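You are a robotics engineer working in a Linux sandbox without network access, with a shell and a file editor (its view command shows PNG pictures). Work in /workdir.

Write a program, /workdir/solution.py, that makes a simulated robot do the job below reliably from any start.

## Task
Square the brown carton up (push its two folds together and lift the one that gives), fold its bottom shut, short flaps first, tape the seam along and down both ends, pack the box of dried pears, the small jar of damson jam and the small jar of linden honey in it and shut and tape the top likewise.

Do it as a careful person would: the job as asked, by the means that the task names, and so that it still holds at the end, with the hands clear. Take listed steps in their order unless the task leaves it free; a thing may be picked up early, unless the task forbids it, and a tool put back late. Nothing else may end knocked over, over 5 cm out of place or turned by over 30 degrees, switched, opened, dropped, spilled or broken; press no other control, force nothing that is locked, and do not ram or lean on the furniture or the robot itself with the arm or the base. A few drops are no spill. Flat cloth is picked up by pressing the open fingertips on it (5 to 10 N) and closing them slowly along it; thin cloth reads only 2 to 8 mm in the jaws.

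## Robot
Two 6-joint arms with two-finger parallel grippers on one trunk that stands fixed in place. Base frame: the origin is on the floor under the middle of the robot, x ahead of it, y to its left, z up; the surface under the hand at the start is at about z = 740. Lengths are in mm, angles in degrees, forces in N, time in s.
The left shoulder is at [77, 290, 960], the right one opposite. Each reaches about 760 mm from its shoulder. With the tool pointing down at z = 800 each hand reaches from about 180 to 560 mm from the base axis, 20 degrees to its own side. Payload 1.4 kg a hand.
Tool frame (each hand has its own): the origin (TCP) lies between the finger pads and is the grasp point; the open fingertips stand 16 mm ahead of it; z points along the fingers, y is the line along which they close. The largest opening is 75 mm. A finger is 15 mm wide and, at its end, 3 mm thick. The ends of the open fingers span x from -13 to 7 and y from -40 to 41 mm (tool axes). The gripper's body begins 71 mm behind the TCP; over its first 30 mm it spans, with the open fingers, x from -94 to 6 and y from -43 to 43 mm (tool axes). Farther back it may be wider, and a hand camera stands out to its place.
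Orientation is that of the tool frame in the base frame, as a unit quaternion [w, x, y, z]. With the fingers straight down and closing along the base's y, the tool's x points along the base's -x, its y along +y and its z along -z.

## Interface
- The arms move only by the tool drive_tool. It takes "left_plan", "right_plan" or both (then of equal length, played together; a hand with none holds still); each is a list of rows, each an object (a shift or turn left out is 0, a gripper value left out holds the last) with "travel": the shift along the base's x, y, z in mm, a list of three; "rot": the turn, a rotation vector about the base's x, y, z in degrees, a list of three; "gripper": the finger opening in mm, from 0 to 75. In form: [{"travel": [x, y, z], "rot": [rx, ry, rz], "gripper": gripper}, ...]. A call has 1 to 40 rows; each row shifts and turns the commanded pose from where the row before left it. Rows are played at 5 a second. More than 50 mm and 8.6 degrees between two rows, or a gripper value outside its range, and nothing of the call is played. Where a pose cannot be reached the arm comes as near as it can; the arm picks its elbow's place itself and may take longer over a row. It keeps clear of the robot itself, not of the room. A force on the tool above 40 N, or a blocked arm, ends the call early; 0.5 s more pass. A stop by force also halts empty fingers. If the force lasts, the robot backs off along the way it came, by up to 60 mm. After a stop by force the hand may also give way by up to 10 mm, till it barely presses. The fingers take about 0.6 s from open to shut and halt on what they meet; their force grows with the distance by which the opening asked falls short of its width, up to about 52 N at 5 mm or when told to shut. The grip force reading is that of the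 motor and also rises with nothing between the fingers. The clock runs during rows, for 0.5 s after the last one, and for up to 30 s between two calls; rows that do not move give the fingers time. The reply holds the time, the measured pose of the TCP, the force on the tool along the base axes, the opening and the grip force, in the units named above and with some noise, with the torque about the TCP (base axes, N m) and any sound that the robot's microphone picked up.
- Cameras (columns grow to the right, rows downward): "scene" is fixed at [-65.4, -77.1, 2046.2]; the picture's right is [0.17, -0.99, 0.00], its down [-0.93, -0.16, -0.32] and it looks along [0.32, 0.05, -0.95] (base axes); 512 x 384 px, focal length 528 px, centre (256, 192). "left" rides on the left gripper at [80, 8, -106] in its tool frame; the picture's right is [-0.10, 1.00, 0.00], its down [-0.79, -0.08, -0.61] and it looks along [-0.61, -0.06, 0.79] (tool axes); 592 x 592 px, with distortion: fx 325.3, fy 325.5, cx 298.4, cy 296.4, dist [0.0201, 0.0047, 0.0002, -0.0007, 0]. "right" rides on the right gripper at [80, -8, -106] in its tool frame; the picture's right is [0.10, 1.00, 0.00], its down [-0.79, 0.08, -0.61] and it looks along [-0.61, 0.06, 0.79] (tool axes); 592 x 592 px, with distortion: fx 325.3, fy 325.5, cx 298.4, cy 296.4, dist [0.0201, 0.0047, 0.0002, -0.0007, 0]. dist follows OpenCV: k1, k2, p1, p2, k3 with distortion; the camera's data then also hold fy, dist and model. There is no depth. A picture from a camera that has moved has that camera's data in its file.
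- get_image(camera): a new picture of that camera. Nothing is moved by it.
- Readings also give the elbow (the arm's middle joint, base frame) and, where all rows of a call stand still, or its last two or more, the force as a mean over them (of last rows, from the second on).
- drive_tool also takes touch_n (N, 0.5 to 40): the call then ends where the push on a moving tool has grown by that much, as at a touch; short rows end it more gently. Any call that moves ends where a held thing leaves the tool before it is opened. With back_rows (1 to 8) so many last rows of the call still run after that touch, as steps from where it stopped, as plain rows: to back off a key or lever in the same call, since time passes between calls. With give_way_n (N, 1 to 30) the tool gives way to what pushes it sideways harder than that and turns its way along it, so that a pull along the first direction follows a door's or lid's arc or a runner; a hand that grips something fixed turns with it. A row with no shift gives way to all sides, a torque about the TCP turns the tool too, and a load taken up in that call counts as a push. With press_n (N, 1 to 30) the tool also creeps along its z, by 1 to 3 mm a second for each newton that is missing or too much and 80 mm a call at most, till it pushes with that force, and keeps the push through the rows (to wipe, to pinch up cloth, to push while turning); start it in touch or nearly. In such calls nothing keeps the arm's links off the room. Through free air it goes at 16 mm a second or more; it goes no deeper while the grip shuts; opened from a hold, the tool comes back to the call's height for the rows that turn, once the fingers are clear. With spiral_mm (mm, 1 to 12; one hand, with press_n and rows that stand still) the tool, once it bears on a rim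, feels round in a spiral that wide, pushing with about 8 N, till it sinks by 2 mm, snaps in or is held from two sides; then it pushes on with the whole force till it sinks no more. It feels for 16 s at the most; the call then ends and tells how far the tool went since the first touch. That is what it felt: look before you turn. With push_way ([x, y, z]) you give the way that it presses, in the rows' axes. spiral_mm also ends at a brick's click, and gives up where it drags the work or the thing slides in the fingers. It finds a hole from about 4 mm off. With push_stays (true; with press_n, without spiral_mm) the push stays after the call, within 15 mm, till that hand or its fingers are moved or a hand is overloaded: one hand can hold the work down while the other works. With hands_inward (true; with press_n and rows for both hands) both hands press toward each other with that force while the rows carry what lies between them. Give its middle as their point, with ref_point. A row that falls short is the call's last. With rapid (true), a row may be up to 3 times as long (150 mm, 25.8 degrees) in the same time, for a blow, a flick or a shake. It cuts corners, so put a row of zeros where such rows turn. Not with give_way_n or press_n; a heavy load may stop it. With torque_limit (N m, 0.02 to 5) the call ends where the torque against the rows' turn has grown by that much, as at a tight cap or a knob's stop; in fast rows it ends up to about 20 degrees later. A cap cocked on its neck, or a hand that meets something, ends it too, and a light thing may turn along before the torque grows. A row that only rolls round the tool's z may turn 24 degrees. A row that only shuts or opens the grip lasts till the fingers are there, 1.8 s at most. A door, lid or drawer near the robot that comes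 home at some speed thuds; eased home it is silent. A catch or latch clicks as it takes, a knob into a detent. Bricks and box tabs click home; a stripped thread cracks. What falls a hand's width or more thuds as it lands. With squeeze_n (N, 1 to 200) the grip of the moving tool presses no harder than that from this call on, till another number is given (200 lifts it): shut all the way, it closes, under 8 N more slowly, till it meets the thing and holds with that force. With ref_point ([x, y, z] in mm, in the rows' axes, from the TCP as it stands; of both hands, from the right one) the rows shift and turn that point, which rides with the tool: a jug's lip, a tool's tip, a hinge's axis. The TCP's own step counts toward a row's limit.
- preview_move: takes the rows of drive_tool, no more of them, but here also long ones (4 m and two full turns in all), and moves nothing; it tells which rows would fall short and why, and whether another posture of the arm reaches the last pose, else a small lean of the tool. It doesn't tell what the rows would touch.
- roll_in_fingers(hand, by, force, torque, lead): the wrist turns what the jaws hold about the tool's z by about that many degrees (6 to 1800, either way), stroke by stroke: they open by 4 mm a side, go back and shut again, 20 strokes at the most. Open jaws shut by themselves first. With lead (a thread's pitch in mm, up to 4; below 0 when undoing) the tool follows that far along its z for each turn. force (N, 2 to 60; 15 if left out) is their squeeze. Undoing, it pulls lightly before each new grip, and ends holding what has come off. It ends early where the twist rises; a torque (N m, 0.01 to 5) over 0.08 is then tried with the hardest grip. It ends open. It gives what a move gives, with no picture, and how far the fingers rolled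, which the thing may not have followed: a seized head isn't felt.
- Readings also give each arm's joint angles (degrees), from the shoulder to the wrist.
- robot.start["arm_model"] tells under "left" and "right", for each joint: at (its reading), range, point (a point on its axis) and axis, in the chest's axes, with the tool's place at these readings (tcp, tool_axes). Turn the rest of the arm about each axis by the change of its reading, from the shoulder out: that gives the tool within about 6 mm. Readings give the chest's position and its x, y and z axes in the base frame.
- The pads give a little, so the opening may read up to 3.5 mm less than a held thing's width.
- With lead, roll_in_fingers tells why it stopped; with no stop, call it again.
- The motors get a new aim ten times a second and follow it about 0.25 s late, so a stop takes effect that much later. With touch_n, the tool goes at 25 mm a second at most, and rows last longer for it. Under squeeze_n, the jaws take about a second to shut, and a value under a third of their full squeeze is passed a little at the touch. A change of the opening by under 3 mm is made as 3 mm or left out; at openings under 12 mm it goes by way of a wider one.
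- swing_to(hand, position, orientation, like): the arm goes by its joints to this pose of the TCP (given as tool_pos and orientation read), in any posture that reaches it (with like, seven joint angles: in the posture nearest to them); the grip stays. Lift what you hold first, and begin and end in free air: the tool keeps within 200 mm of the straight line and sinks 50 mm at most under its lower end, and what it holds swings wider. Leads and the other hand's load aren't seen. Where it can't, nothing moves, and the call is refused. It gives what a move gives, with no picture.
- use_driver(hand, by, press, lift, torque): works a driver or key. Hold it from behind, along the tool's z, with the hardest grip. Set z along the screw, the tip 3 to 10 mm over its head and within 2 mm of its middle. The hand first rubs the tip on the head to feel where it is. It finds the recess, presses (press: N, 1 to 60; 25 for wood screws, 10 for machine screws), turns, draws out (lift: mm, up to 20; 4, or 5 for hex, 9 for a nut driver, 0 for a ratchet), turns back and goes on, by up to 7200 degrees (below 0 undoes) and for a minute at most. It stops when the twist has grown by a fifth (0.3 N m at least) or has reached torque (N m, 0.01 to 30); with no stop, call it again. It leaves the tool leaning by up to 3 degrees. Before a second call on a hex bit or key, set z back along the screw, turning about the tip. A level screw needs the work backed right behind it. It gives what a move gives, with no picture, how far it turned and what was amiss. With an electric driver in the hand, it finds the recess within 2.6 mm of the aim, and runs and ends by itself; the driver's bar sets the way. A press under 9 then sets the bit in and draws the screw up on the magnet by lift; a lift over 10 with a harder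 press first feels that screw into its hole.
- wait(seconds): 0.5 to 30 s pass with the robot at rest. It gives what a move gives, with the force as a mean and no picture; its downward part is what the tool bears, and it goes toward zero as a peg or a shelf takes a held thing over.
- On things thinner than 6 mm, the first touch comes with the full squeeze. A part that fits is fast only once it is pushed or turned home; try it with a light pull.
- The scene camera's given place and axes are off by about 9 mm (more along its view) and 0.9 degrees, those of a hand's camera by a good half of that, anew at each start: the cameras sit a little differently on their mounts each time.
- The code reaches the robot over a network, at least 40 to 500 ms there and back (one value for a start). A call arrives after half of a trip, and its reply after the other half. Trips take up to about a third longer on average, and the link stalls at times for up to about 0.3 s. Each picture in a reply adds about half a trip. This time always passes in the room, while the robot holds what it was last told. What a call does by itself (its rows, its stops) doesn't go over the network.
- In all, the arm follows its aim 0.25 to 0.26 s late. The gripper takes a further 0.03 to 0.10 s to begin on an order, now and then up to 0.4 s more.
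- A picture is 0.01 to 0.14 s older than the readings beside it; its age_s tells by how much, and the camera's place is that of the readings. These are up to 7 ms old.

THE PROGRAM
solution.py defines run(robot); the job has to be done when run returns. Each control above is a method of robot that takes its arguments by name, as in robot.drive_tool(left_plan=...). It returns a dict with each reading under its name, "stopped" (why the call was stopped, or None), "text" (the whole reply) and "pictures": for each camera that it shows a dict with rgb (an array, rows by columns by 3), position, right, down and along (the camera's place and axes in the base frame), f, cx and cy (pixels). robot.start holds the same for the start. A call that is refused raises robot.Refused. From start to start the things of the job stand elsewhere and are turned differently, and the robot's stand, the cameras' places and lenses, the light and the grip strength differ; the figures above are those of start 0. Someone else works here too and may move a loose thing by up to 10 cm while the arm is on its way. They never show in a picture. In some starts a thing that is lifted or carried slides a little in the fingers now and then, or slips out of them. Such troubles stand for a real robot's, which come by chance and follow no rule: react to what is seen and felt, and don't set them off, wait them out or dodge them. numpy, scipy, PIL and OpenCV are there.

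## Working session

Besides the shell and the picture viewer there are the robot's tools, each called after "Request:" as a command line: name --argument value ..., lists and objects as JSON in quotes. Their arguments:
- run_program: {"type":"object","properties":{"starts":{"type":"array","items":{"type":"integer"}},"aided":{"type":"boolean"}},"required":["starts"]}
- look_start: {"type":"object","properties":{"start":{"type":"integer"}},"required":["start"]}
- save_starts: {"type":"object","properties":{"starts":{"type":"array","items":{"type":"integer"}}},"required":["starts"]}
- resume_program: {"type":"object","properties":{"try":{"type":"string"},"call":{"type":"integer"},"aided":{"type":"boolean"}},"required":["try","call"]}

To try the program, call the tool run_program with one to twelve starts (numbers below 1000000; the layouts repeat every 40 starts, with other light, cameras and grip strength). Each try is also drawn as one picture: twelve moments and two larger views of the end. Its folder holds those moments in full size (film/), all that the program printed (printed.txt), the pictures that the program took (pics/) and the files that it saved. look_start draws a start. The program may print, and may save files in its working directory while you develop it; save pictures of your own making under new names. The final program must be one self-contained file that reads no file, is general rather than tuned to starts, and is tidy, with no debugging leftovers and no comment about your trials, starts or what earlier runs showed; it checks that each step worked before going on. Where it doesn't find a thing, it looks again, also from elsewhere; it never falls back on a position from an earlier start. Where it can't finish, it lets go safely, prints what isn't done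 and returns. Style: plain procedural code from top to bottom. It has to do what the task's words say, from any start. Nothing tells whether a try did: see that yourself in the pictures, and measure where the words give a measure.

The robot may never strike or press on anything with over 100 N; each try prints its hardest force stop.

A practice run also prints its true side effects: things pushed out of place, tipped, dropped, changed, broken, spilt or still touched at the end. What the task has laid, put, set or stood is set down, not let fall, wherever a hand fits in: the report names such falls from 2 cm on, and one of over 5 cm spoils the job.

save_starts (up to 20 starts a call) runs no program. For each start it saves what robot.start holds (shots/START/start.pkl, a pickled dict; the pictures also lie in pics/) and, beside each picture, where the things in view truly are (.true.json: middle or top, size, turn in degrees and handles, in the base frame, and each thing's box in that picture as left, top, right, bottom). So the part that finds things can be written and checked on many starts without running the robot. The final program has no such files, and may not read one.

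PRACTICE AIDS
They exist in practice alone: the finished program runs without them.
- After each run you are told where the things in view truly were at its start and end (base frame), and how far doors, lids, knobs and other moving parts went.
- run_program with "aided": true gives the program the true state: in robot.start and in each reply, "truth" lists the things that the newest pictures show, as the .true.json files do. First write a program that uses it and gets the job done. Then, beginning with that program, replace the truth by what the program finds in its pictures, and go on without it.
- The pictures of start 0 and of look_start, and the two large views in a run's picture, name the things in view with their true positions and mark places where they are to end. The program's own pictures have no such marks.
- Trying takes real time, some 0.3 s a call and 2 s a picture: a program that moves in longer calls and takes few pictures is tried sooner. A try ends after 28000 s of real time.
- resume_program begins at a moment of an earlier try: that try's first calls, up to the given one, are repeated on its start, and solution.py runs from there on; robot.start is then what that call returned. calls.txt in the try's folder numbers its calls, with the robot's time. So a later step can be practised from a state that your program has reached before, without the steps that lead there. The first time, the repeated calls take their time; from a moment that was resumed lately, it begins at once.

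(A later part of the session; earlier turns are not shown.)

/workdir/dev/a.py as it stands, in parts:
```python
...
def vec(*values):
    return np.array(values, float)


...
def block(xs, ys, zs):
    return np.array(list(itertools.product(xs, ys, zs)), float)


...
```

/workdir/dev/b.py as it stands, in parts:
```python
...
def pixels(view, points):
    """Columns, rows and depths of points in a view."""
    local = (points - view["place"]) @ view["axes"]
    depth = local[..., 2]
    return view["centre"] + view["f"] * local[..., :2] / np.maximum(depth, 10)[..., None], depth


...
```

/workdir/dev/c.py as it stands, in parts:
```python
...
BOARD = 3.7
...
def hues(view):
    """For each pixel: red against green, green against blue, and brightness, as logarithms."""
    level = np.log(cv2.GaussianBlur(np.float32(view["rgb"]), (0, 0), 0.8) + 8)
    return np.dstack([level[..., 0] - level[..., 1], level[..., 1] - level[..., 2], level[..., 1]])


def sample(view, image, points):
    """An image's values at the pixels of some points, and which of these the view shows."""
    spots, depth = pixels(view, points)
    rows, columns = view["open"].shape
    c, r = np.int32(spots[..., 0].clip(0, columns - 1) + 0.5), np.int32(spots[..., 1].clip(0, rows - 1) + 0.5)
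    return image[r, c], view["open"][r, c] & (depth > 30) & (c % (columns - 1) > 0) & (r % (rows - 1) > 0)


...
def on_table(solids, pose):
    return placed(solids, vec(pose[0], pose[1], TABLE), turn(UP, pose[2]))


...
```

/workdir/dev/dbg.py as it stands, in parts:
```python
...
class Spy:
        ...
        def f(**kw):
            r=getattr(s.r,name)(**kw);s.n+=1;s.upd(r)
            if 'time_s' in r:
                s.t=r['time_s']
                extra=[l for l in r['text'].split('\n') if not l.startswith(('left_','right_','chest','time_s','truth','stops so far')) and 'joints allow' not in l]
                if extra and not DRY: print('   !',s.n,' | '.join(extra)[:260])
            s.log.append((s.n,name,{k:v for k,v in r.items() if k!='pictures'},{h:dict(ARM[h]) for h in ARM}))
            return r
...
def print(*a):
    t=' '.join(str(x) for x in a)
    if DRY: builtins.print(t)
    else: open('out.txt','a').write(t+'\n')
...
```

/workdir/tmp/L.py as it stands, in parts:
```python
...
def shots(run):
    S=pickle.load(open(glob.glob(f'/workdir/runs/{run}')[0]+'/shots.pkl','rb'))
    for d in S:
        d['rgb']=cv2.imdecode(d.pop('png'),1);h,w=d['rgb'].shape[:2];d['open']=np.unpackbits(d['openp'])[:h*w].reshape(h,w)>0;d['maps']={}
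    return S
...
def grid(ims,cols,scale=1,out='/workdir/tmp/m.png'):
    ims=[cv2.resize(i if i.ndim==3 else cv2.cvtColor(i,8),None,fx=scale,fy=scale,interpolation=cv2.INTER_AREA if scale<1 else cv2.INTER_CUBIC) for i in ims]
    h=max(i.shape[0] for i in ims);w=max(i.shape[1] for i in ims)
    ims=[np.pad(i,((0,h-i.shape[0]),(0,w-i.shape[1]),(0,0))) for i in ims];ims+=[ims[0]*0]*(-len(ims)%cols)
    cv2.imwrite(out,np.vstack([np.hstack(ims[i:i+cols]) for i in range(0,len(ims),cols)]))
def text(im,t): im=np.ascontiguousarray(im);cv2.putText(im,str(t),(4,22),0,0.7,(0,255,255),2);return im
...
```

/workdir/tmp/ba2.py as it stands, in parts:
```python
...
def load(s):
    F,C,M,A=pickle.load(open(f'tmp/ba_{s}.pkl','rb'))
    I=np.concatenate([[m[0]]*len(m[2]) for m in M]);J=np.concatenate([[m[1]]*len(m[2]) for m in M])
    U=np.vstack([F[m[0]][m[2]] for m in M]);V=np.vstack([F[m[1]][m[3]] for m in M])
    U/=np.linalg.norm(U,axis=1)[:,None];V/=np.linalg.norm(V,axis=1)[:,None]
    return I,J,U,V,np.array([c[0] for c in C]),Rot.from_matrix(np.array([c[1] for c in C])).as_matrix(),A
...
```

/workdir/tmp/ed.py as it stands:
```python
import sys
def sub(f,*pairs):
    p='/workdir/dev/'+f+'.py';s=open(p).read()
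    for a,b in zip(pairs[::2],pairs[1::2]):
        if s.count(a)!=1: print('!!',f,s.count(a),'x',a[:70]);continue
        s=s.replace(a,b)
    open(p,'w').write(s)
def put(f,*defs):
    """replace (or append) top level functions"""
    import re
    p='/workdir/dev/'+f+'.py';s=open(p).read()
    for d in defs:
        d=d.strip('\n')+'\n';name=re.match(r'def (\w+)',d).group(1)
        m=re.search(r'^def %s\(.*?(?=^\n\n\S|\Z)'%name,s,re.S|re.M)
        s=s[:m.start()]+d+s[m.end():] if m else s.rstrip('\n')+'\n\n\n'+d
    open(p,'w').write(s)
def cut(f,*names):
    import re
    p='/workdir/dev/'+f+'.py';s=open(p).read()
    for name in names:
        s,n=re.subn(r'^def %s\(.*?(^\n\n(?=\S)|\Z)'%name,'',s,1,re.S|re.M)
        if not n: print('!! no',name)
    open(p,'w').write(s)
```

View /workdir/tmp/m.png

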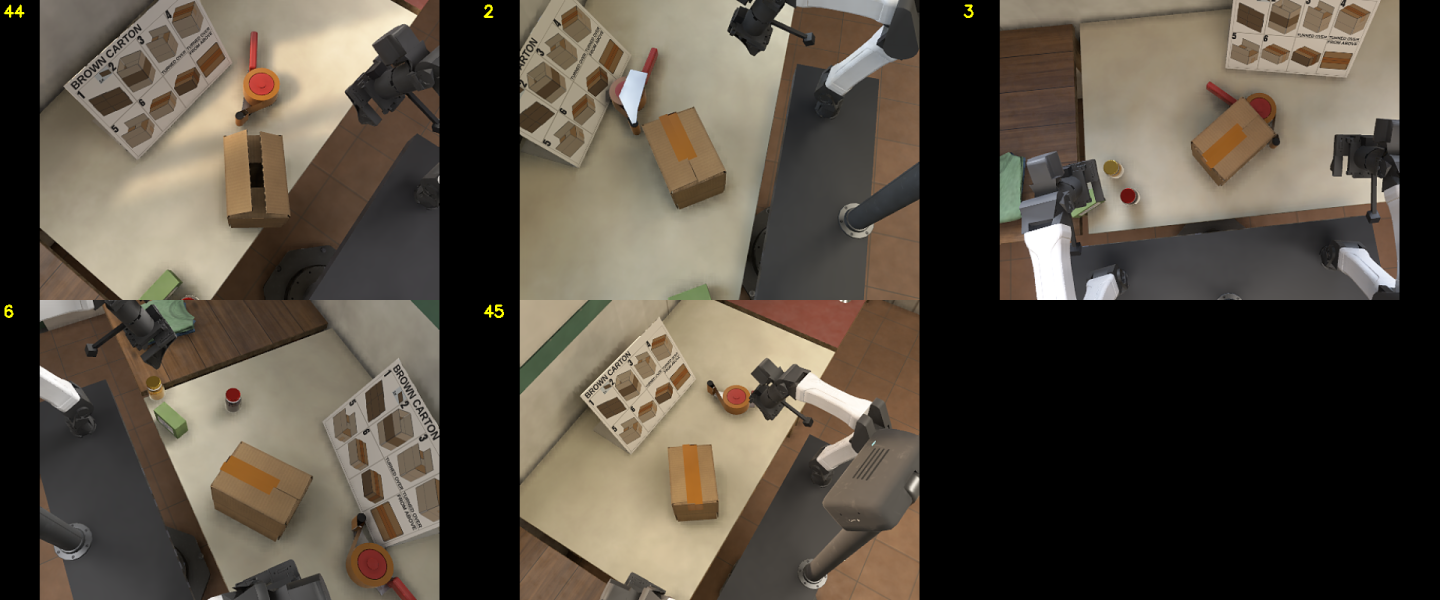

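```bash
cd /workdir && for s in 2 45; do echo == $s; grep -E " end | top | taped|heard|Trouble|standing" runs/080_start$s/out.txt | sed -e 's/ L e.*R e/ R e/' | cut -c1-110 | awk '$1>270 || $2>270' | head -42; done
```

```text
== 2
140 standing [418 -52 -55  81] 0.93  
145 standing [418 -51 -55  81] 0.93  
158 standing [413 -60 -50  84] 0.92  
172 standing [423 -52 -44  84] 0.94  
184 standing [413 -71 -55  84] 0.93  
232 standing [413 -70 -52  86] 0.95  
258 standing [413 -71 -52  87] 0.96  
   ! 286 heard: rip
286 end 1  R e3,-2,0 F7,-7,-6 g22 
   ! 287 heard: rip
   ! 288 heard: rip
288 top 2  R e4,-2,1 F1,0,4 g22 
   ! 289 heard: rip, rip
   ! 291 heard: rip
   ! 292 heard: snap
307 standing [414 -72 -52  87] 0.96  
311 taped [0 0 0 1 0 1 1 1] R e4,-1,1 F2,0,2 g75 
Trouble in taping one half of the bottom: the tape did not stick all along.
323 standing [414 -72 -52  87] 0.96  
   ! 351 heard: rip
351 end 1  R e2,1,2 F7,-5,-5 g22 
   ! 352 heard: rip
   ! 353 heard: rip
353 top 2  R e5,-2,1 F1,-1,3 g22 
   ! 354 heard: rip
   ! 356 heard: rip
   ! 357 heard: snap
372 standing [415 -73 -52  87] 0.96  
376 taped [0 0 0 1 0 1 1 1] R e3,-2,2 F2,2,2 g75 
Trouble in taping one half of the bottom: the tape did not stick all along.
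388 standing [415 -73 -52  87] 0.96  
   ! 400 heard: thud | stopped in row 15 (right hand): the held thing left the tool; the commanded pose is now
Trouble in taping one half of the bottom: a move was stopped (stopped in row 15 (right hand): the held thing l
== 45
153 standing [436 -50 -55  84] 0.98  
158 standing [436 -50 -55  84] 0.98  
171 standing [431 -56 -51  86] 0.98  
186 standing [439 -53 -46  86] 0.98  
196 standing [422 -64 -55  86] 0.98  
245 standing [421 -62 -48  88] 0.97  
268 standing [422 -63 -48  88] 0.97  
Trouble in taping one half of the bottom: the tape gun slipped from the fingers.
299 standing [422 -62 -47  87] 0.97  
   ! 322 heard: rip
322 end 1  R e9,0,6 F8,-6,-6 g22 
   ! 323 heard: rip
   ! 324 heard: rip
324 top 2  R e2,-3,0 F0,-1,1 g22 
   ! 325 heard: rip, rip
   ! 327 heard: rip
   ! 328 heard: snap
343 standing [422 -65 -47  87] 0.97  
347 taped [0 0 0 1 1 1 1 1] R e1,9,3 F1,1,2 g75 
352 standing [421 -64 133  87] 0.97  
364 standing [418 -73  66  87] 0.97  
378 standing [420 -73   0  88] 0.97  
392 standing [419 -72 -53  89] 0.97  
   ! 416 heard: rip
416 end 1  R e7,0,6 F6,-7,-2 g22 
   ! 417 heard: rip
   ! 418 heard: rip
418 top 2  R e1,-3,0 F3,-1,0 g22 
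   ! 419 heard: rip, rip
   ! 421 heard: rip
   ! 422 heard: snap
437 standing [422 -74 -52  87] 0.97  
441 taped [1 1 1 1 1 0 1 1] R e-1,12,2 F2,2,2 g75 
Trouble in taping the other half of the bottom: the tape did not stick all along.
453 standing [422 -73 -52  87] 0.98  
   ! 476 heard: rip
476 end 1  R e8,-4,0 F7,-7,-4 g22 
   ! 477 heard: rip
   ! 478 heard: rip
478 top 2  R e3,1,0 F0,-1,3 g22 
   ! 479 heard: rip, rip
   ! 481 heard: rip
```

```bash
cd /workdir && sed -n 260,460p dev/d.py
```

```text
        return [grasp_at(pose, 66 * UP, tool(ahead + aside, dip), vec(-1, 0, 5))
                for dip in around(90, 26, 122) for aside in (0, 30, -30, 60, -60)]
    return [grasp_at(pose, 47 * UP, tool(pose[2] + end, dip), vec(0, 0, 0)) for dip in around(90, 50, 122) for end in (0, 180)]


def packing_grasps(name, pose):
    """Grasps from straight above that leave the hand's body room between the open flaps."""
    if GOODS[name][1] is LID:
        return [grasp_at(pose, 66 * UP, tool(bearing(outward("left", pose)) + aside, 90), vec(-1, 0, 7)) for aside in around(0, -90, 90, 15)]
    return [grasp_at(pose, vec(-30 * end, 0, 44), tool(pose[2] + 90 - 90 * end, 90), TIP, 66) for end in (1, -1)]


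def parked(name, pose, ready, spare=0):
    """Whether a thing is out of the way of the work and, if it is to be ready, can be taken for packing."""
    discs = footprint(name, pose)
    return ((discs[:, 1] - discs[:, 2]).min() > 198 + spare and room_round(discs, name) > 8 + spare
            and (not ready or choose_grasp("left", name, packing_grasps(name, pose), spare / 2) is not None))


def hinders_box(name, pose):
    """Whether a jar would stand close to the box while that cannot be taken where it is."""
    box = ROOM[BOX]
    return name != BOX and box is not None and length((pose - box)[:2]) < 175 and choose_grasp("left", BOX, loose_grasps(BOX, box)) is None


def ways_to_park(name, grasp):
    """Waypoints that take a held thing to free places at the left; a narrow table's near end is kept for the box."""
    pose, first = ROOM[name], max(290, ROOM["near"] + 33)
    kept = 140 * (ROOM["left"] < 335 and name != BOX and ROOM[BOX] is not None)
    spots = sorted(block(np.arange(first + kept, 630, 8), np.arange(min(400, ROOM["left"] - 33), 230, -7), (0,)), key=lambda p: p[0] - p[1] / 5)
    wishes = (np.interp(ROOM["left"] - first, (-30, 100), (18, 45)), True), (18, True), (18, False)
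    for (gap, ready), (x, y, _), aside in itertools.product(wishes, spots, around(0, -60, 60, 20)):
        goal = vec(x, y, pose[2] + bearing(outward("left", (x, y))) - bearing(outward("left", pose)) + aside)
        discs, down = footprint(name, goal), carried(grasp, pose, goal)
        if (inside_table(discs, 32).all() and room_round(discs, name) > gap and margin("left", down) > 4
                and min(hand_room(backed(down, far, 65), name) for far in (0, 50)) > 8 and parked(name, goal, ready, 10)
                and not (gap > 18 and hinders_box(name, goal))):
            course = np.linspace(pose, goal, 15)
            low = min(min(room_round(footprint(name, p), name), hand_room(carried(grasp, pose, p, 15, 46), name)) for p in course) > 20
            yield [raised("left", carried(grasp, pose, p, 25 if low else 95), 0) for p in course[::7]] + [moved(down, 12 * UP)]


def pull_nearer(robot, name):
    """Draw the box nearer with a fingertip on its top, mostly along its length so that it does not tip."""
    seek(robot, name)
    pose = ROOM[name]
    ahead = outward("left", pose)
    along, across = (-np.sign(way @ ahead) * way for way in turn(UP, pose[2]).T[:2])

    def options():
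        for end, far, aside in itertools.product((along, -along), (100, 60), (40, 20)):
            pull = far * (end * np.cos(np.radians(aside)) + across * np.sin(np.radians(aside)))
            top = spot_of(pose, 60 * UP) + 12 * end - 17 * across
            if pull @ unit(ahead) < -20 and min(room_round(footprint(name, pose + t * pull), name) for t in (0.3, 0.6, 1)) > 12:
                paths = ([at(top + shift, tool(bearing(ahead), dip, roll), 0) for shift in (15 * UP, 0 * UP, pull)]
                         for dip in range(70, 20, -7) for roll in (-90, 90))
                yield from (path for path in paths if min(hand_room(w, name) for w in path) > 8)

    above, on, end = first_fit("left", options())
    travel(robot, ROOM["clear"], left=above)
    go(robot, left=[moved(on, push=-HEAVE), moved(end, push=-HEAVE), end, moved(end, 40 * UP)], speed=45)
    ROOM[name] = pose + end["p"] - on["p"]
    seek(robot, name)


def park(robot, name, ready=False):
    """Move one of the goods to the left, out of the way."""
    put_down = False
    for _ in range(8):
        if parked(name, ROOM[name], ready or not put_down) and (put_down or not hinders_box(name, ROOM[name])):
            return
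        grasp = pick(robot, name, lambda pose: loose_grasps(name, pose))
        if grasp is None:
            if GOODS[name][1] is LID:
                break
            pull_nearer(robot, name)
            continue
        path = first_fit("left", ways_to_park(name, grasp), 4)
        go(robot, left=path, speed=100, exact=True)
        go(robot, left=moved(path[-1], -14 * UP), speed=30)
        let_go(robot, "left", 68)
        put_down = True
        foot = path[-1]["p"] + path[-1]["R"] @ grasp["spot"]
        ROOM[name] = vec(*foot[:2], ROOM[name][2] + turn_between(grasp["R"], path[-1]["R"])[2])
        seen = find([take(robot, "left")], name, near(foot, 60))
        if seen is None:
            seek(robot, name)
        else:
            ROOM[name] = seen
    raise Trouble("the %s could not be moved out of the way" % name)


def make_room(robot):
    for name in sorted(GOODS, key=lambda name: length(outward("left", ROOM[name]))):
        park(robot, name)


# ---------------------------------------------------------------- squaring the carton up

def look_flat(robot):
    for aside in (0, 25, -25):
        seen = find_flat(look(robot, spot_of(ROOM["flat"]), 380, 43, aside=aside, height=TABLE + 130))
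        if seen is not None:
            ROOM["flat"] = seen
            return seen
    raise Trouble("the flat carton was not found again")


def dragging(path, force):
    """The path with a push along it, to overcome friction."""
    return path[:1] + [dict(b, push=b["push"] + force * (b["p"] - a["p"]) / (length(b["p"] - a["p"]) + 0.5)) for a, b in zip(path, path[1:])]


def steer(robot, course, left_tip, face=UP, hands=tuple(ARM)):
    """Lead the carton through a course of poses with the left fingertip on one of its faces and the right one across from it."""
    def options(s):
        outs = [turn(UP, p[2]) @ (vec(s, s, 1) * face) for p in course]
        for dip, inward, follow in itertools.product(around(74, 58, 98), (35, 55, 15), (1, 0.5)):
            tools = [tool(follow * (p[2] - course[:, 2].mean()) - s * inward, dip) for p in course]
            path = dragging([at(spot_of(p, vec(s, s, 1) * left_tip) - (FINGERTIPS @ R.T @ out).min() * out * (X + Y), R, 0, -HEAVE * face)
                             for p, R, out in zip(course, tools, outs)], 2.5)
            before, after = moved(path[0], 20 * outs[0]), moved(path[-1], 20 * outs[-1])
            yield [moved(before, rise, 0), before] + path + [moved(path[-1]), after, moved(after, rise)]

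    rise = 42 * (1 - face[2]) * UP
    paths = {hand: first_fit(hand, options(SIDE[hand])) for hand in hands}
    travel(robot, TABLE + max(130, left_tip[2] + rise[2] + 40), **{hand: path[0] for hand, path in paths.items()})
    go(robot, **{hand: path[1:] for hand, path in paths.items()}, speed=55, spin=15)


def lay_out(robot):
    """Slide the flat carton until it lies between the arms; gives its lowest wall's pose."""
    goal = vec(min(max(412, ROOM["near"] + 65), ROOM["back"] - 132), -105, -90)
    for attempt in range(7):
        pose = look_flat(robot)
        error = vec(*(goal - pose)[:2], wrap(goal[2] - pose[2]))
        if length(error[:2]) < 15 + 3 * attempt and abs(error[2]) < 4 + attempt:
            return vec(*spot_of(pose, -70 * X)[:2], pose[2])
        if length(outward("left", pose)) > 660:
            rest(robot, "left")
            steer(robot, np.linspace(pose, (*goal[:2], pose[2]), 7), 9 * UP, hands=("right",))
            continue
        step = np.clip(error[2], -50, 50)
        course = np.linspace(pose, (*goal[:2], pose[2] + step), 7)
        for p in course[1:]:
            p[0] -= max(0, np.vstack(on_table(FLAT, p))[:, 0].max() - ROOM["back"] + 10)
        steer(robot, course, (115 * turn(UP, -pose[2] - step / 2) @ Y).clip((-115, -95, 9), (115, 95, 9)))
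    raise Trouble("the flat carton could not be slid into place")


def fold_hands(pose, angle, force, holder="left", away=0, up=0, back=0):
    """One fingertip at the tube's fold on the table, the other at the fold across from it, lifted by an angle."""
    a = turn(UP, pose[2]) @ X * SIDE[holder]
    far = turn(UP, pose[2]) @ Y
    low = spot_of(pose) - 103 * a + 2 * UP
    high = spot_of(pose) + 100 * a + 2 * UP + 142 * (a * np.cos(np.radians(angle)) + UP * np.sin(np.radians(angle)))
    slope, lean = np.interp(angle, (60, 110), (1, 0.65)), np.interp(angle, (20, 100), (0, 0.2))
    return {holder: at(low - back * a + up * UP, frame(a - slope * UP, -far), 0, force * a - 3.5 * UP * (up == 0)),
            "right" if holder == "left" else "left":
                at(high + away * a + up * UP, frame(0.18 * a - UP + lean * far, -far), 0, force * unit(low - high))}


def both(robot, *steps, **how):
    return go(robot, **{hand: [step[hand] for step in steps] for hand in ARM}, **how)


def square_up(robot):
    """Push the flat carton's folds together and lift one, on past square, so that it springs back to square."""
    for _ in range(8):
        pose, corner = look_lying(robot) if "carton" in ROOM else (None, 2)
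        if 76 < corner < 100:
            return pose
        if corner < 20:
            pose = ROOM["carton"] = lay_out(robot)
        holder, start = ("left", corner) if corner < 90 else ("right", 180 - corner)
        pose = vec(*spot_of(pose, -10 * SIDE[holder] * X)[:2], pose[2])
        travel(robot, TABLE + (130 if corner < 10 else 200), **fold_hands(pose, start - 2, 0, holder, 28, 12))
        both(robot, fold_hands(pose, start - 2, 0, holder, 22), fold_hands(pose, start - 2, 0, holder, -3), speed=30)
        if corner < 20:
            both(robot, *[fold_hands(pose, angle, force) for angle, force in
                          ((0, 6), (6, 6), (7, 24), (7, 24), (7, 24), (12, 19), (20, 12), (30, 7), (42, 4))], speed=30)
        if length(where("left") - where("right")) > 332:
            both(robot, fold_hands(pose, 3, 4), fold_hands(pose, 0, 0), fold_hands(pose, 0, 0, away=20, up=5, back=20), speed=40)
        else:
            angles = np.linspace(max(start, 50), 134, 8)
            both(robot, *[fold_hands(pose, angle, 2, holder) for angle in angles], speed=45)
            pause(robot, 5)
            both(robot, *[fold_hands(pose, angle, 0, holder) for angle in np.linspace(134, 78, 5)],
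                 fold_hands(pose, 78, 0, holder, 35, 10, 35), speed=45)
    raise Trouble("the carton could not be squared up")


def look_lying(robot):
    """The pose of the lying tube and the angle between its walls."""
    guess = ROOM["carton"]
    for aside in (0, 20, -20):
        seen = find_lying(look(robot, spot_of(guess, 50 * UP), 400, 42, aside=aside), guess, (85, 10))
        if seen:
            ROOM["carton"] = seen[0]
            return seen
    raise Trouble("the carton was not found again")
```

```bash
cd /workdir && cat > tmp/t61.py <<'E'
from L import *
ims=[]
for s,ns,pose in ((2,(307,311),vec(414,-72,-52)),(45,(437,441),vec(422,-74,-52))):
    for v in shots(f'080_start{s}'):
        if v['n'] in (ns[0]-1,ns[0],ns[1]-1,ns[1]):
            P=on_table([block(range(-88, 89, 25), (-45, -12, 12, 45), (171 + BOARD,))], pose)[0].reshape(8,4,3)
            w,sh=sample(v,hues(v)[...,:2].sum(2),P);print(s,v['n'],(w@(-.5,.5,.5,-.5)*100).round(),sh.all(1).astype(int))
            im=v['rgb'][:,:,::-1].copy()
            for p in pixels(v,P.reshape(-1,3))[0]: cv2.circle(im,tuple(int(x) for x in p),2,(0,255,0),-1)
            ims.append(text(im,v['n']))
grid(ims,4,0.55)
E
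cd tmp && python3 t61.py
```

```text
2 306 [ -3.   1.   7.  36.  23.   5.  -6. -22.] [1 1 1 1 1 1 1 1]
2 307 [  1.   1. -10. -15.  11.  43.  55.  66.] [1 1 1 1 1 1 1 1]
2 310 [ -2.   2.  -4.  10.  -9. -17. -25. -30.] [1 1 1 1 1 1 1 1]
2 311 [  0.   1.   5.  -6. -28. -39. -39. -33.] [0 1 1 1 1 1 1 1]
45 436 [76. 68. 58. 45. 29. 17.  5. -3.] [1 1 1 1 1 1 1 1]
45 437 [  9.  -6. -14. -12.   1.  19.  41.  52.] [1 1 1 1 1 1 1 1]
45 440 [62. 59. 57. 53. 42. 27. 15. 15.] [1 1 1 1 1 1 1 0]
45 441 [ 65.  48.  24.   9. -12. -27. -33. -32.] [1 1 1 1 1 1 1 1]
```

View /workdir/tmp/m.png

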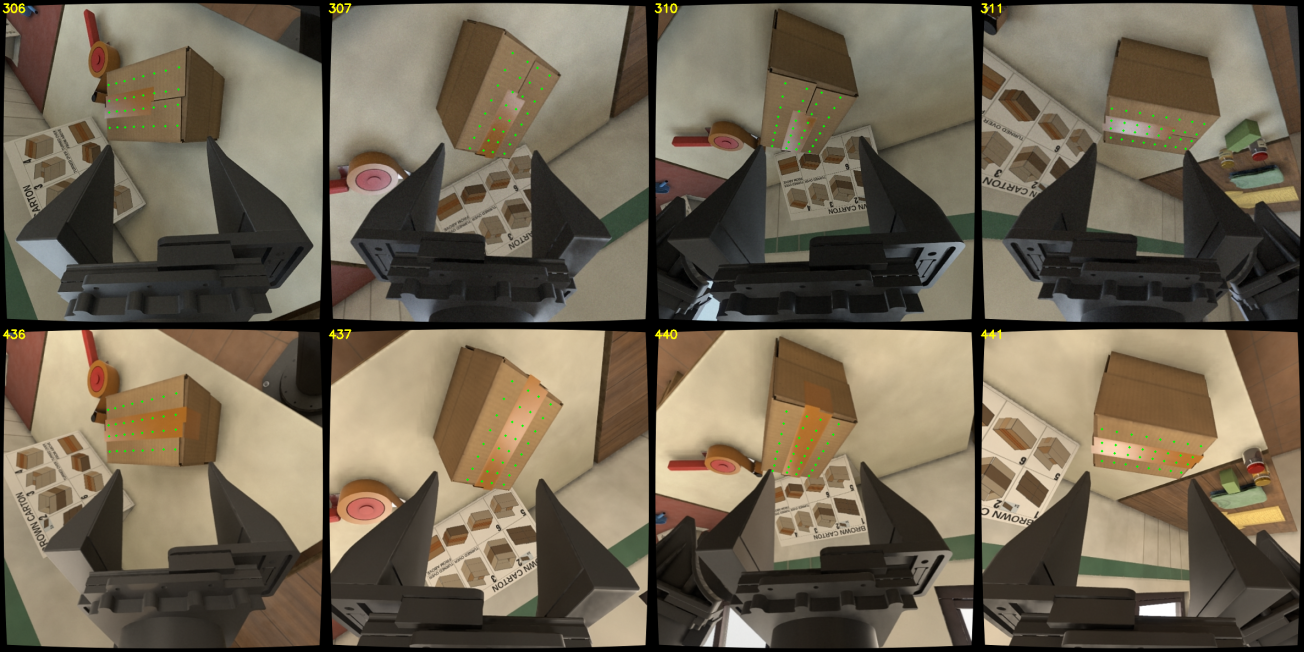

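```bash
cd /workdir && grep -n "^def hues" -A8 dev/c.py dev/b.py | cut -d- -f3- ; grep -n "^def sample" -A8 dev/[bc].py | cut -d- -f3-; cat > tmp/t62.py <<'E'
from L import *
import re
D=[]
for d in sorted(glob.glob('../runs/079_*')+glob.glob('../runs/080_*')):
    lines=open(d+'/out.txt').read().split('\n');S=None;mk=0
    for l in lines:
        if l.startswith('MARK'): mk=int(l.split()[1][1:])
        m=re.match(r'(\d+) standing \[(.*?)\]',l)
        if m: n0,pose=int(m.group(1)),vec(*map(float,m.group(2).split()[:3]))
        if ' taped ' in l:
            S=S or shots(d.split('/')[-1]);hinge=171 if mk<6 else 105;second=mk in(4,11);F=[]
            for v in S:
                if v['n'] in(n0-1,n0):
                    P=on_table([block(range(-88, 89, 25), (-45, -12, 12, 45), (hinge + BOARD,))], pose)[0].reshape(8,4,3)
                    w,sh=sample(v,hues(v)[...,:2].sum(2),P);b=sample(v,np.log(cv2.GaussianBlur(np.float32(v['rgb'][...,0]),(0,0),1.5)+8),P)[0]
                    F.append(np.c_[w@(-.5,.5,.5,-.5),b@(-.5,.5,.5,-.5)]*sh.all(1)[:,None])
            for i in range(8):
                if second or i!=3: D.append((second or i>3,np.array(F)[:,i],d[8:],n0,i))
pickle.dump(D,open('tape.pkl','wb'))
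for k in (0,1,1.5,2,3):
    for name,f in(('sum',lambda x:x[:,0]+k*x[:,1]),('hyp',lambda x:np.hypot(x[:,0],k*x[:,1])),('max',lambda x:np.maximum(x[:,0],0)+k*np.maximum(x[:,1],0))):
        a=np.sort([f(x).max() for t,x,*_ in D if t]);b=np.sort([f(x).max() for t,x,*_ in D if not t]);print(k,name,(a[:5]*100).round(),(b[-5:]*100).round(),len(a),len(b))
E
cd tmp; python3 t62.py
```

```text
dev/c.py:18:def hues(view):
    """For each pixel: red against green, green against blue, and brightness, as logarithms."""
    level = np.log(cv2.GaussianBlur(np.float32(view["rgb"]), (0, 0), 0.8) + 8)
    return np.dstack([level[..., 0] - level[..., 1], level[..., 1] - level[..., 2], level[..., 1]])


def sample(view, image, points):
    """An image's values at the pixels of some points, and which of these the view shows."""
    spots, depth = pixels(view, points)
dev/c.py:24:def sample(view, image, points):
    """An image's values at the pixels of some points, and which of these the view shows."""
    spots, depth = pixels(view, points)
    rows, columns = view["open"].shape
    c, r = np.int32(spots[..., 0].clip(0, columns - 1) + 0.5), np.int32(spots[..., 1].clip(0, rows - 1) + 0.5)
    return image[r, c], view["open"][r, c] & (depth > 30) & (c % (columns - 1) > 0) & (r % (rows - 1) > 0)


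def table_grid(z):
0 sum [15. 19. 20. 23. 24.] [41. 44. 65. 72. 74.] 280 84
0 hyp [15. 19. 20. 23. 24.] [41. 44. 65. 72. 74.] 280 84
0 max [15. 19. 20. 23. 24.] [41. 44. 65. 72. 74.] 280 84
1 sum [26. 28. 29. 31. 33.] [45. 46. 71. 77. 88.] 280 84
1 hyp [18. 21. 21. 25. 26.] [41. 44. 66. 72. 76.] 280 84
1 max [26. 28. 29. 31. 33.] [45. 46. 71. 77. 88.] 280 84
1.5 sum [31. 33. 34. 34. 37.] [46. 48. 74. 80. 94.] 280 84
1.5 hyp [22. 24. 24. 27. 27.] [42. 44. 66. 72. 77.] 280 84
1.5 max [31. 33. 34. 34. 37.] [46. 48. 74. 80. 94.] 280 84
2 sum [35. 37. 39. 40. 40.] [ 49.  51.  77.  83. 101.] 280 84
2 hyp [27. 28. 28. 29. 30.] [42. 44. 66. 73. 79.] 280 84
2 max [35. 37. 39. 40. 40.] [ 49.  51.  77.  83. 101.] 280 84
3 sum [39. 39. 41. 43. 44.] [ 54.  55.  83.  88. 114.] 280 84
3 hyp [29. 33. 36. 37. 37.] [43. 44. 74. 87. 89.] 280 84
3 max [39. 43. 44. 44. 45.] [ 54.  55.  85.  88. 114.] 280 84
```

```bash
cd /workdir && sed -n 1,105p dev/e.py; cat dev/g.py dev/h.py
```

```text
# ---------------------------------------------------------------- standing the carton up and folding its flaps

HINGE = {False: 171.0, True: 105.0}                  # height of the upper long flaps' folds: bottom up, upright
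OPEN, CREASED, FOLDED, SHUT = (0, 0, 0, 0), (0, 25, 0, 25), (50, 88, 50, 88), (90, 90, 90, 90)
ALONG = {1: -52, -1: 30}                             # where along the seam the hands hold the left and right long flap shut


def work_pose():
    """Where the carton stands to be folded and taped: its seam points at the left shoulder."""
    return vec(ROOM["work"], -70, -55)


def stand_up(robot):
    """Pinch the upper bottom flap of the lying tube, lift it onto its far edge and ease it down on its top flaps."""
    pose, goal = square_up(robot), work_pose()
    start, end = spot_of(pose, 121 * Y), spot_of(goal, -73 * Y)

    def arc(tilt, way, dip, lift=0, depth=12, opening=None):
        A = turn(UP, 90 + np.interp(way, (0.3, 1), (pose[2], goal[2])))
        tip = (1 - way) * start + way * end + A @ turn(Y, tilt) @ vec(depth - 241, 0, 145.5) + lift * UP
        return at(tip, A @ turn(Y, dip) @ frame(X, -Y), opening)

    path = first_fit("right", ([arc(0, 0, dip, 8, -14, 60), arc(0, 0, dip), arc(15, 0.03, dip), arc(30, 0.15, max(dip, 40))]
                               for dip in (35, 42, 49)), 3)
    travel(robot, right=path[0], left=resting("left"))
    go(robot, right=path[1], speed=50, exact=True)
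    if grip(robot, "right", 0, 30) < 0.9:
        raise Trouble("the upper flap was not taken hold of")
    go(robot, right=path[2:] + [arc(45, 0.35, 49), arc(56, 0.6, 55, 7), arc(56, 1, 56, 7)], speed=60, spin=20)
    go(robot, right=arc(56, 1, 56, -3), speed=20)
    grip(robot, "right", 13)
    go(robot, right=[arc(tilt, 1, dip, 0, 20) for tilt, dip in ((56, 56), (68, 62), (79, 67), (90, 70))], speed=45)
    grip(robot, "right", 40)
    go(robot, right=backed(ARM["right"]["goal"], 50), speed=60)
    dbg('stood')
    look_standing(robot, False, OPEN, goal)


def look_standing(robot, upright, flaps, guess=None):
    """The pose of the standing carton; the views are kept for further checks."""
    guess = ROOM["carton"] if guess is None else guess
    for aside in (-20, 0, 20):
        ROOM["views"] = look(robot, spot_of(guess, 0.8 * HINGE[upright] * UP), 420, 56, None, aside, TABLE + HINGE[upright] + 100)
        seen = find_standing(ROOM["views"], guess, flaps, upright)
        if seen is not None:
            ROOM["carton"] = seen
            return seen
    raise Trouble("the carton was not found again")


def shift_carton(robot, upright, flaps, goal, slack=0):
    """Slide the open carton by its right long flap until it stands at a goal; gives its pose."""
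    pose, top = look_standing(robot, upright, flaps), HINGE[upright] + 70
    for attempt in range(5):
        error = vec(*(goal - pose)[:2], wrap(goal[2] - pose[2], 180))
        if length(error[:2]) < 13 + slack + 3 * attempt and abs(error[2]) < 4 + slack + attempt:
            return goal - error
        path = first_fit("right", ([at(spot_of(p, (20, -72, top - 24)), tool(p[2] + 180, dip)) for p in np.linspace(goal - error, goal, 6)]
                                   for dip in around(90, 50, 114)), 12)
        travel(robot, TABLE + top + 30, right=moved(path[0], 40 * UP, 50), left=resting("left"))
        go(robot, right=path[0], speed=60, exact=True)
        grip(robot, "right", 0)
        go(robot, right=dragging(path, upright) + path[-1:], speed=60, spin=20)
        dbg('shifted')
        grip(robot, "right", 40)
        go(robot, right=moved(path[-1], 40 * UP), speed=80)
        pose = look_standing(robot, upright, flaps, goal)
    raise Trouble("the carton could not be slid into place")


def turn_carton(robot, upright, goal):
    """Turn and slide the shut carton until it stands at a goal: by its top while it is empty, else by its walls."""
    pose = look_standing(robot, upright, SHUT)
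    for attempt in range(9):
        step = np.clip(goal[2] - pose[2], -65, 65)
        if length((goal - pose)[:2]) < 15 + 2 * attempt and abs(step) < 5 + attempt:
            return pose
        course, way = np.linspace(pose, (*goal[:2], pose[2] + step), 7), np.sign(step)
        if upright:
            holds = [(s * tip + 86 * UP, s * face) for tip, face in ((vec(-68 * way, 74, 0), Y), (vec(104, 44 * way, 0), X)) for s in (1, -1)]
        else:
            holds = [(tip, UP) for tip in block((-82, 82), (-52, 52), (HINGE[False] + BOARD,))]
        steer(robot, course, *max(holds, key=lambda hold: spot_of(course[3], hold[0])[1]))
        pose = look_standing(robot, upright, SHUT, course[-1])
    raise Trouble("the carton could not be turned")


def crease_short(robot, pose, hinge, end):
    """Bend a short flap in a pinch, as a push on a new fold would shove or flatten the carton."""
    def pinch(angle, reach=44, opening=None, force=0):
        F = turn(UP, pose[2]) @ turn(Y, -end * angle)
        return at(spot_of(pose, (100 * end, -6, hinge - 4)) + F @ vec(2 * end, 0, reach), F @ tool(90, 64), opening, -force * UP)

    travel(robot, TABLE + hinge + 105, right=pinch(0, 95, 45), left=resting("left"))
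    go(robot, right=pinch(0), speed=60, exact=True)
    if grip(robot, "right", 0) < 0.9:
        raise Trouble("a short flap was not taken hold of")
    dbg('pinched',ARM['right']['gap'])
    go(robot, right=[pinch(angle, force=3) for angle in (8, 22, 38, 54)], spin=16)
    pause(robot, 4)
    go(robot, right=[pinch(42), pinch(30)], spin=16)
    grip(robot, "right", 25)
    go(robot, right=pinch(25, 100), speed=70)


# ---------------------------------------------------------------- turning the carton over and packing it

# The fingertips' gap to the carton, their height, their roll together and against each other, and their push.
SOMERSAULT = ((28, 210, 0, 0, 0), (22, 73, 0, 0, 0), (6, 73, 0, 0, 0), (0, 73, 0, 0, 2), (0, 73, 0, 0, 7), (0, 150, 0, 0, 7),
              (0, 150, 70, 0, 7), (0, 150, 70, 25, 7), (0, 140, 65, -10, 7), (0, 118, 65, 0, 7), (0, 104, 65, 0, 5),
              (0, 104, 65, 0, 0), (28, 108, 65, 0, 0), (28, 210, 65, 0, 0))


def turn_over(robot):
    """Lift the bottom-up carton by a fingertip low on each end, so that it swings upright, and set it down."""
    pose = turn_carton(robot, False, vec(ROOM["work"], -60, -94))

    def options(hand):
        s = SIDE[hand]
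        inward = s * turn(UP, pose[2]) @ X
        for aside, dip in sorted(itertools.product(range(0, 31, 6), range(8, 29, 4)), key=length):
            path = [at(spot_of(pose, height * UP) - (104 + away) * inward, tool(bearing(inward) + s * aside, dip, s * (roll - 85) + rub), 0, force * inward)
                    for away, height, roll, rub, force in SOMERSAULT]
            if min(map(hand_room, path)) > 8:
                yield path

    paths = {hand: first_fit(hand, options(hand), 12) for hand in ARM}
    travel(robot, TABLE + HINGE[False] + 40, **{hand: path[1] for hand, path in paths.items()})
    for left, right in zip(paths["left"][2:], paths["right"][2:]):
        go(robot, left, right, speed=45, spin=25)
        dbg_flip()
    pose = look_standing(robot, True, OPEN)
    if tape_seen(ROOM["views"], pose, HINGE[False]).sum() > 4:
        raise Trouble("the carton did not swing upright")


def put_in(robot, pose, name, end):
    """Stand one of the goods on the carton's floor: a jar at either end (-1, 1), or the box across the middle (0)."""
    rest(robot, "right")
    park(robot, name, True)
    grasp = pick(robot, name, lambda place: packing_grasps(name, place))
    if grasp is None:
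        raise Trouble("the %s is out of reach" % name)
    inside = at(spot_of(pose, (62 * end, 0 if end else -8, 2 * BOARD)), tool(pose[2] + 90 + 90 * end, 90), spot=grasp["spot"])
    high = TABLE + HINGE[True] + 160
    go(robot, left=moved(grasp, 80 * UP), speed=100)
    go(robot, left=over_to("left", raised("left", inside, high - 10), high), speed=120, exact=True)
    for height in (120, 70, 15):
        go(robot, left=moved(inside, height * UP), speed=70, exact=True)
    go(robot, left=moved(inside, -3 * UP), speed=25)
    dbg('down')
    let_go(robot, "left", 56)
    go(robot, left=moved(inside, 135 * UP), speed=80)


def lies_inside(robot, pose, name):
    """Whether a look from above shows one of the goods in the carton."""
    def within(grid):
        return (np.abs((grid - spot_of(pose)) @ turn(UP, pose[2]))[..., :2] < (95, 65)).all(-1)

    seen = find_good(look(robot, spot_of(pose, 60 * UP), 340, 82, ("left",)), name, within)
    dbg_inside(name,seen)
    return seen is not None and within(spot_of(seen))


def pack(robot, name, end):
    ROOM["clear"] = TABLE + HINGE[True] + 100
    pose = shift_carton(robot, True, OPEN, vec(ROOM["work"], 20, -126), 8 * abs(end))
    if ("carried", name) not in ROOM or not lies_inside(robot, pose, name):
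        ROOM["carried", name] = True
        put_in(robot, pose, name, end)
        if not lies_inside(robot, pose, name):
            raise Trouble("the %s is not seen in the carton" % name)
    ROOM[name] = None


# ---------------------------------------------------------------- the job

def free_hands(robot):
    """Let go of the carton, put back what a hand carries, and draw both hands back."""
    for hand in sorted(ARM, key=lambda hand: ARM[hand]["load"][0]) * 2:
        arm = ARM[hand]
        try:
            pause(robot, 0.5)
            start_afresh(hand)
            if arm["load"][0] and arm["gap"] > 12:
                go(robot, **{hand: first_fit(hand, ([moved(backed(arm["goal"], far), 15 * UP)] for far in (130, 80, 30)))}, speed=60)
                travel(robot, TABLE + (210 if hand == "left" else 150), **{hand: moved(arm["taken"], 20 * UP)})
                go(robot, **{hand: moved(arm["taken"])}, speed=25)
                let_go(robot, hand, 60)
            elif where(hand)[2] < TABLE + 260 and where(hand)[1] * SIDE[hand] < 300:
                grip(robot, hand, min(arm["gap"] + 20, 75))
                go(robot, **{hand: first_fit(hand, ([backed(arm["goal"], far)] for far in (45, 25, 0)))}, speed=60)
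            arm["load"] = (0, TIP)
            travel(robot, TABLE + 270, False, **{hand: resting(hand)})
        except (Trouble, robot.Refused) as trouble:
            print("The %s hand could not be drawn back: %s." % (hand, trouble))


def tidy_up(robot):
    move_gun(robot, ROOM["home"])
    rest(robot, *ARM)


STEPS = [("finding the things", survey),
         ("making room", make_room),
         ("squaring the carton up", stand_up),
         ("folding the bottom", fold, False),
         ("taping one half of the bottom", tape, False, False),
         ("taping the other half of the bottom", tape, False, True),
         ("turning the carton over", turn_over),
         *[("packing the " + name, pack, name, end) for name, end in zip(GOODS, (0, -1, 1))],
         ("folding the top", fold, True),
         ("taping one half of the top", tape, True, False),
         ("taping the other half of the top", tape, True, True),
         ("putting the tape gun back", tidy_up)]


def carry_out(robot, title, step, *details):
    """Do a step, and begin it anew after a mishap; gives whether it worked."""
    for _ in range(3):
        try:
            step(robot, *details)
            return True
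        except (Trouble, robot.Refused) as trouble:
            print("Trouble in %s: %s." % (title, trouble))
            dbg_trouble()
            free_hands(robot)
            if any(arm["load"][0] for arm in ARM.values()):
                break
    return False


def run(robot):
    note(robot.start)
    for hand in ARM:
        start_afresh(hand)
    for done, step in enumerate(STEPS):
        if not carry_out(robot, *step):
            print("Not done: %s." % ", ".join(title for title, *_ in STEPS[done:]))
            return
    print("The carton is packed, shut and taped.")
```

```bash
cd /workdir/tmp && python3 - <<'E'
from L import *
D=pickle.load(open('tape.pkl','rb'))
f=lambda x:(x[:,0]+2*x[:,1]).max()
print(sorted([(round(float(f(x)),2),d,n,i) for t,x,d,n,i in D if not t])[::-1][:14])
E
cd ..; for s in 10 62 12; do echo == $s; awk '/MARK m11/{p=1} p' runs/080_start$s/out.txt | grep -E "standing|Trouble|!" | cut -c1-90 | head -14 | tr '\n' ';'; echo; done; sed -n 105,233p dev/e.py
```

```text
[(1.01, '079_start36', 723, 2), (0.83, '079_start36', 312, 2), (0.77, '079_start11', 683, 2), (0.51, '080_start62', 755, 2), (0.49, '079_start5', 816, 2), (0.47, '080_start12', 685, 2), (0.46, '080_start10', 685, 2), (0.44, '079_start25', 637, 2), (0.4, '080_start81', 347, 2), (0.39, '079_start11', 298, 2), (0.36, '079_start8', 766, 2), (0.34, '079_start0', 665, 2), (0.3, '080_start7', 307, 2), (0.29, '080_start12', 308, 2)]
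== 10
690 standing [ 406  -80 -235   90] 0.97  ;699 standing [ 415  -73 -176   90] 0.97  ;708 standing [ 366  -60 -140   90] 0.96  ;718 standing [353 -88 -68  90] 0.84  ;721 standing [303 -97 -37  90] 0.94  ;729 standing [334 -58 -35  90] 0.84  ;732 standing [304 -97 -37  90] 0.94  ;741 standing [334 -58 -36  90] 0.84  ;744 standing [304 -96 -37  90] 0.94  ;753 standing [335 -57 -35  90] 0.84  ;756 standing [304 -97 -37  90] 0.94  ;765 standing [327 -67 -37  90] 0.86  ;773 standing [334 -57 -35  90] 0.84  ;776 standing [304 -96 -37  90] 0.94  ;
== 62
760 standing [ 413  -66 -233   90] 0.96  ;769 standing [ 400  -90 -184   90] 0.96  ;778 standing [ 429  -95 -169   90] 0.95  ;787 standing [ 477  -81 -147   90] 0.96  ;797 standing [406 -76 -99  90] 0.96  ;806 standing [407 -77 -99  90] 0.96  ;815 standing [407 -76 -99  90] 0.96  ;824 standing [407 -77 -99  90] 0.96  ;833 standing [407 -77 -99  90] 0.96  ;842 standing [407 -77 -99  90] 0.96  ;Trouble in taping the other half of the top: the carton could not be turned.;854 standing [407 -75 -99  90] 0.95  ;863 standing [446 -62 -74  90] 0.96  ;872 standing [417 -74 -55  90] 0.96  ;
== 12
690 standing [ 410  -77 -234   90] 0.96  ;699 standing [ 398  -90 -187   90] 0.95  ;Trouble in taping the other half of the top: the left hand finds no way to its work.;711 standing [ 398  -90 -187   90] 0.95  ;Trouble in taping the other half of the top: the left hand finds no way to its work.;723 standing [ 399  -90 -187   90] 0.95  ;Trouble in taping the other half of the top: the left hand finds no way to its work.;
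    go(robot, right=pinch(25, 100), speed=70)


def on_short(pose, hinge, end, angle, reach=55, force=0):
    """A fingertip on the outside of the near (-1) or far (1) short flap."""
    F = turn(UP, pose[2]) @ turn(Y, -end * angle)
    more = np.clip(angle / 70, 0, 1)
    R = tool(pose[2] + 112 + 26 * more, 33 + 7 * more, 65 + 37 * more) if end > 0 else tool(pose[2], 38 + 12 * max(more, hinge == HINGE[True]))
    return at(spot_of(pose, (100 * end, -8 - 8 * end, hinge - 4)) + F @ vec(7 * end, 0, reach), R, 0 if end > 0 else 72, -end * force * F @ X)


def on_long(pose, hinge, side, along, angle, force=0, reach=None):
    """A fingertip on the outside of the left (1) or right (-1) long flap."""
    F = turn(UP, pose[2]) @ turn(X, side * angle)
    R = tool(pose[2] - 28, 54 if hinge == HINGE[True] else 38, -20) if side > 0 else tool(pose[2] + 90, 82 - max(angle, 0) / 5, 90)
    tip = vec(0, 8 * side, reach or np.interp(angle, (50, 90), (56, 50)))
    return at(spot_of(pose, (along, 70 * side, hinge)) + F @ tip, R, 0, -side * force * F @ Y)


def astride(pose, hinge, angle, opening, up, inside, force=0, along=-68):
    """The left fingers either side of the left long flap, the inner one on the near short flap."""
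    F = turn(UP, pose[2]) @ turn(X, angle)
    return at(spot_of(pose, (along, 70, hinge)) + F @ vec(0, -inside, up), F @ tool(0, 24), opening, -force * UP, (0, -opening / 2, 16))


def against(holder, w):
    """A step in which one hand pushes while the other holds the carton against it."""
    held = ARM[holder]["goal"]
    return {hand: moved(held, push=held["push"] * UP - 0.8 * w["push"] * (X + Y)) if hand == holder else w for hand in ARM}


def push_long(robot, pose, hinge, side, along, angle, end):
    """Push a long flap on from an angle, never far ahead of where it has got to, and the harder the more it lags."""
    hand, holder = tuple(ARM)[::side]
    force = 2
    for _ in range(16):
        aim = min(angle + 14, end + 8)
        both(robot, against(holder, on_long(pose, hinge, side, along, aim, force)), speed=40)
        _, out, up = turn(UP, -pose[2]) @ (where(hand) - spot_of(pose, (0, 70 * side, hinge)))
        reached = bearing((up, -side * out)) + 8
        if reached > end:
            dbg('pushed',round(force,1))
            return
        angle, force = max(angle, reached), np.clip(force + 0.2 * (aim - reached), 0, 12)
    raise Trouble("a long flap did not fold")


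def fold_shorts(robot, pose, hinge):
    """Fold both short flaps in, and bend the left long flap over their edges in a pinch, to keep them down."""
    def shorts(*how):
        return {"left": on_short(pose, hinge, -1, *how), "right": on_short(pose, hinge, 1, *how)}

    travel(robot, TABLE + hinge + 100, **shorts(-20, 58))
    both(robot, *[shorts(angle, 55, force) for angle, force in ((-3, 0), (20, 0), (45, 3), (80, 4), (110, 4))], speed=40)
    dbg('shorts')
    pause(robot, 3)
    both(robot, shorts(97, 48, 3), speed=40)
    go(robot, left=[on_short(pose, hinge, -1, 60), on_short(pose, hinge, -1, 25, 85), astride(pose, hinge, 0, 50, 90, 14)], speed=80)
    go(robot, left=astride(pose, hinge, 0, 50, 50, 14), speed=60, exact=True)
    go(robot, left=[astride(pose, hinge, *step) for step in ((10, 50, 25, 13), (12, 50, -2, 14, 3), (25, 30, 2, 10, 3), (35, 10, 4, 4, 3),
                                                           (42, 0, 7, 0, 3), (48, 0, 8, 0, 4))], speed=30, spin=12)
    dbg('rolled')
    if ARM["left"]["gap"] < 0.9:
        raise Trouble("the left long flap was not taken hold of")
    pause(robot, 3)


def shut_right(robot, pose, hinge, pinched):
    """Let go of the far short flap and push the right long flap shut, at first across from the left hand if that pinches."""
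    go(robot, right=[on_short(pose, hinge, 1, 70, 48), on_short(pose, hinge, 1, 10, 70)], speed=60)
    travel(robot, TABLE + hinge + 100, right=on_long(pose, hinge, -1, -35 if pinched else ALONG[-1], -20))
    dbg('beside')
    if pinched:
        go(robot, left=astride(pose, hinge, 40, 0, 8, 0, 5), spin=12)
        push_long(robot, pose, hinge, -1, -35, -8, 58)
        go(robot, right=[on_long(pose, hinge, -1, *step) for step in ((-35, 50), (-35, 12), (ALONG[-1], 12))], speed=50)
    push_long(robot, pose, hinge, -1, ALONG[-1], 30 if pinched else -8, 82)
    both(robot, against("left", on_long(pose, hinge, -1, ALONG[-1], 94, 10)), speed=40)
    dbg('right shut')


def fold_flaps(robot, pose, upright, right, left):
    """Press all four flaps shut for a while, going on from the angles that the right and the left long flap have."""
    hinge = HINGE[upright]
    if right > 40 or left > 16:
        path = [on_long(pose, hinge, -1, ALONG[-1], angle, force) if right > 40 else on_short(pose, hinge, 1, angle, 48, force / 3)
                for angle, force in ((20, 0), (50, 0), (75, 4), (95, 10))]
        travel(robot, TABLE + hinge + 100, right=path[0], left=resting("left"))
        go(robot, right=path, speed=40)
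    else:
        fold_shorts(robot, pose, hinge)
        # A taped bottom holds the carton askew, so that the right flap gets past the short ones only once they lie flat.
        if not upright:
            shut_right(robot, pose, hinge, True)
        go(robot, left=astride(pose, hinge, 29, 0, 11, 0), spin=15)
        grip(robot, "left", 24)
        go(robot, left=[astride(pose, hinge, 26, 24, up, 10) for up in (14, 100)], speed=60)
        right, left = 0 if upright else 90, 22
    outside = [on_long(pose, hinge, 1, ALONG[1], left - 22, 0, reach) for reach in (92, 56)]
    travel(robot, TABLE + hinge + 88, False, left=outside[0])
    go(robot, left=outside[1], speed=60)
    dbg('out')
    push_long(robot, pose, hinge, 1, ALONG[1], left - 2, 82)
    both(robot, against("right", on_long(pose, hinge, 1, ALONG[1], 92, 9 if right > 40 else 15)), speed=40)
    dbg('left shut')
    if right <= 40:
        shut_right(robot, pose, hinge, False)
    pause(robot, 6)
    go(robot, **{hand: [on_long(pose, hinge, s, ALONG[s], angle) for angle in (85, 55, 20)] for hand, s in SIDE.items()}, speed=45)


def fold(robot, upright):
    """Fold the flaps that are on top, the short ones first, so that they stay more than half shut."""
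    for end in (1, -1):
        if ("creased", upright, end) not in ROOM:
            crease_short(robot, shift_carton(robot, upright, OPEN, work_pose(), 25), HINGE[upright], end)
            ROOM["creased", upright, end] = True
    if ("begun", upright) not in ROOM:
        pose = shift_carton(robot, upright, CREASED, work_pose())
        ROOM["begun", upright] = True
        fold_flaps(robot, pose, upright, 0, 0)
    for _ in range(3):
        pose = look_standing(robot, upright, FOLDED)
        angles = flap_angles(ROOM["views"], pose, HINGE[upright])
        dbg('flaps',angles)
        if min(angles) > 40:
            return
        fold_flaps(robot, shift_carton(robot, upright, CREASED, work_pose()) if angles[0] < 12 else pose, upright, *angles)
    raise Trouble("the long flaps do not stay folded")
```

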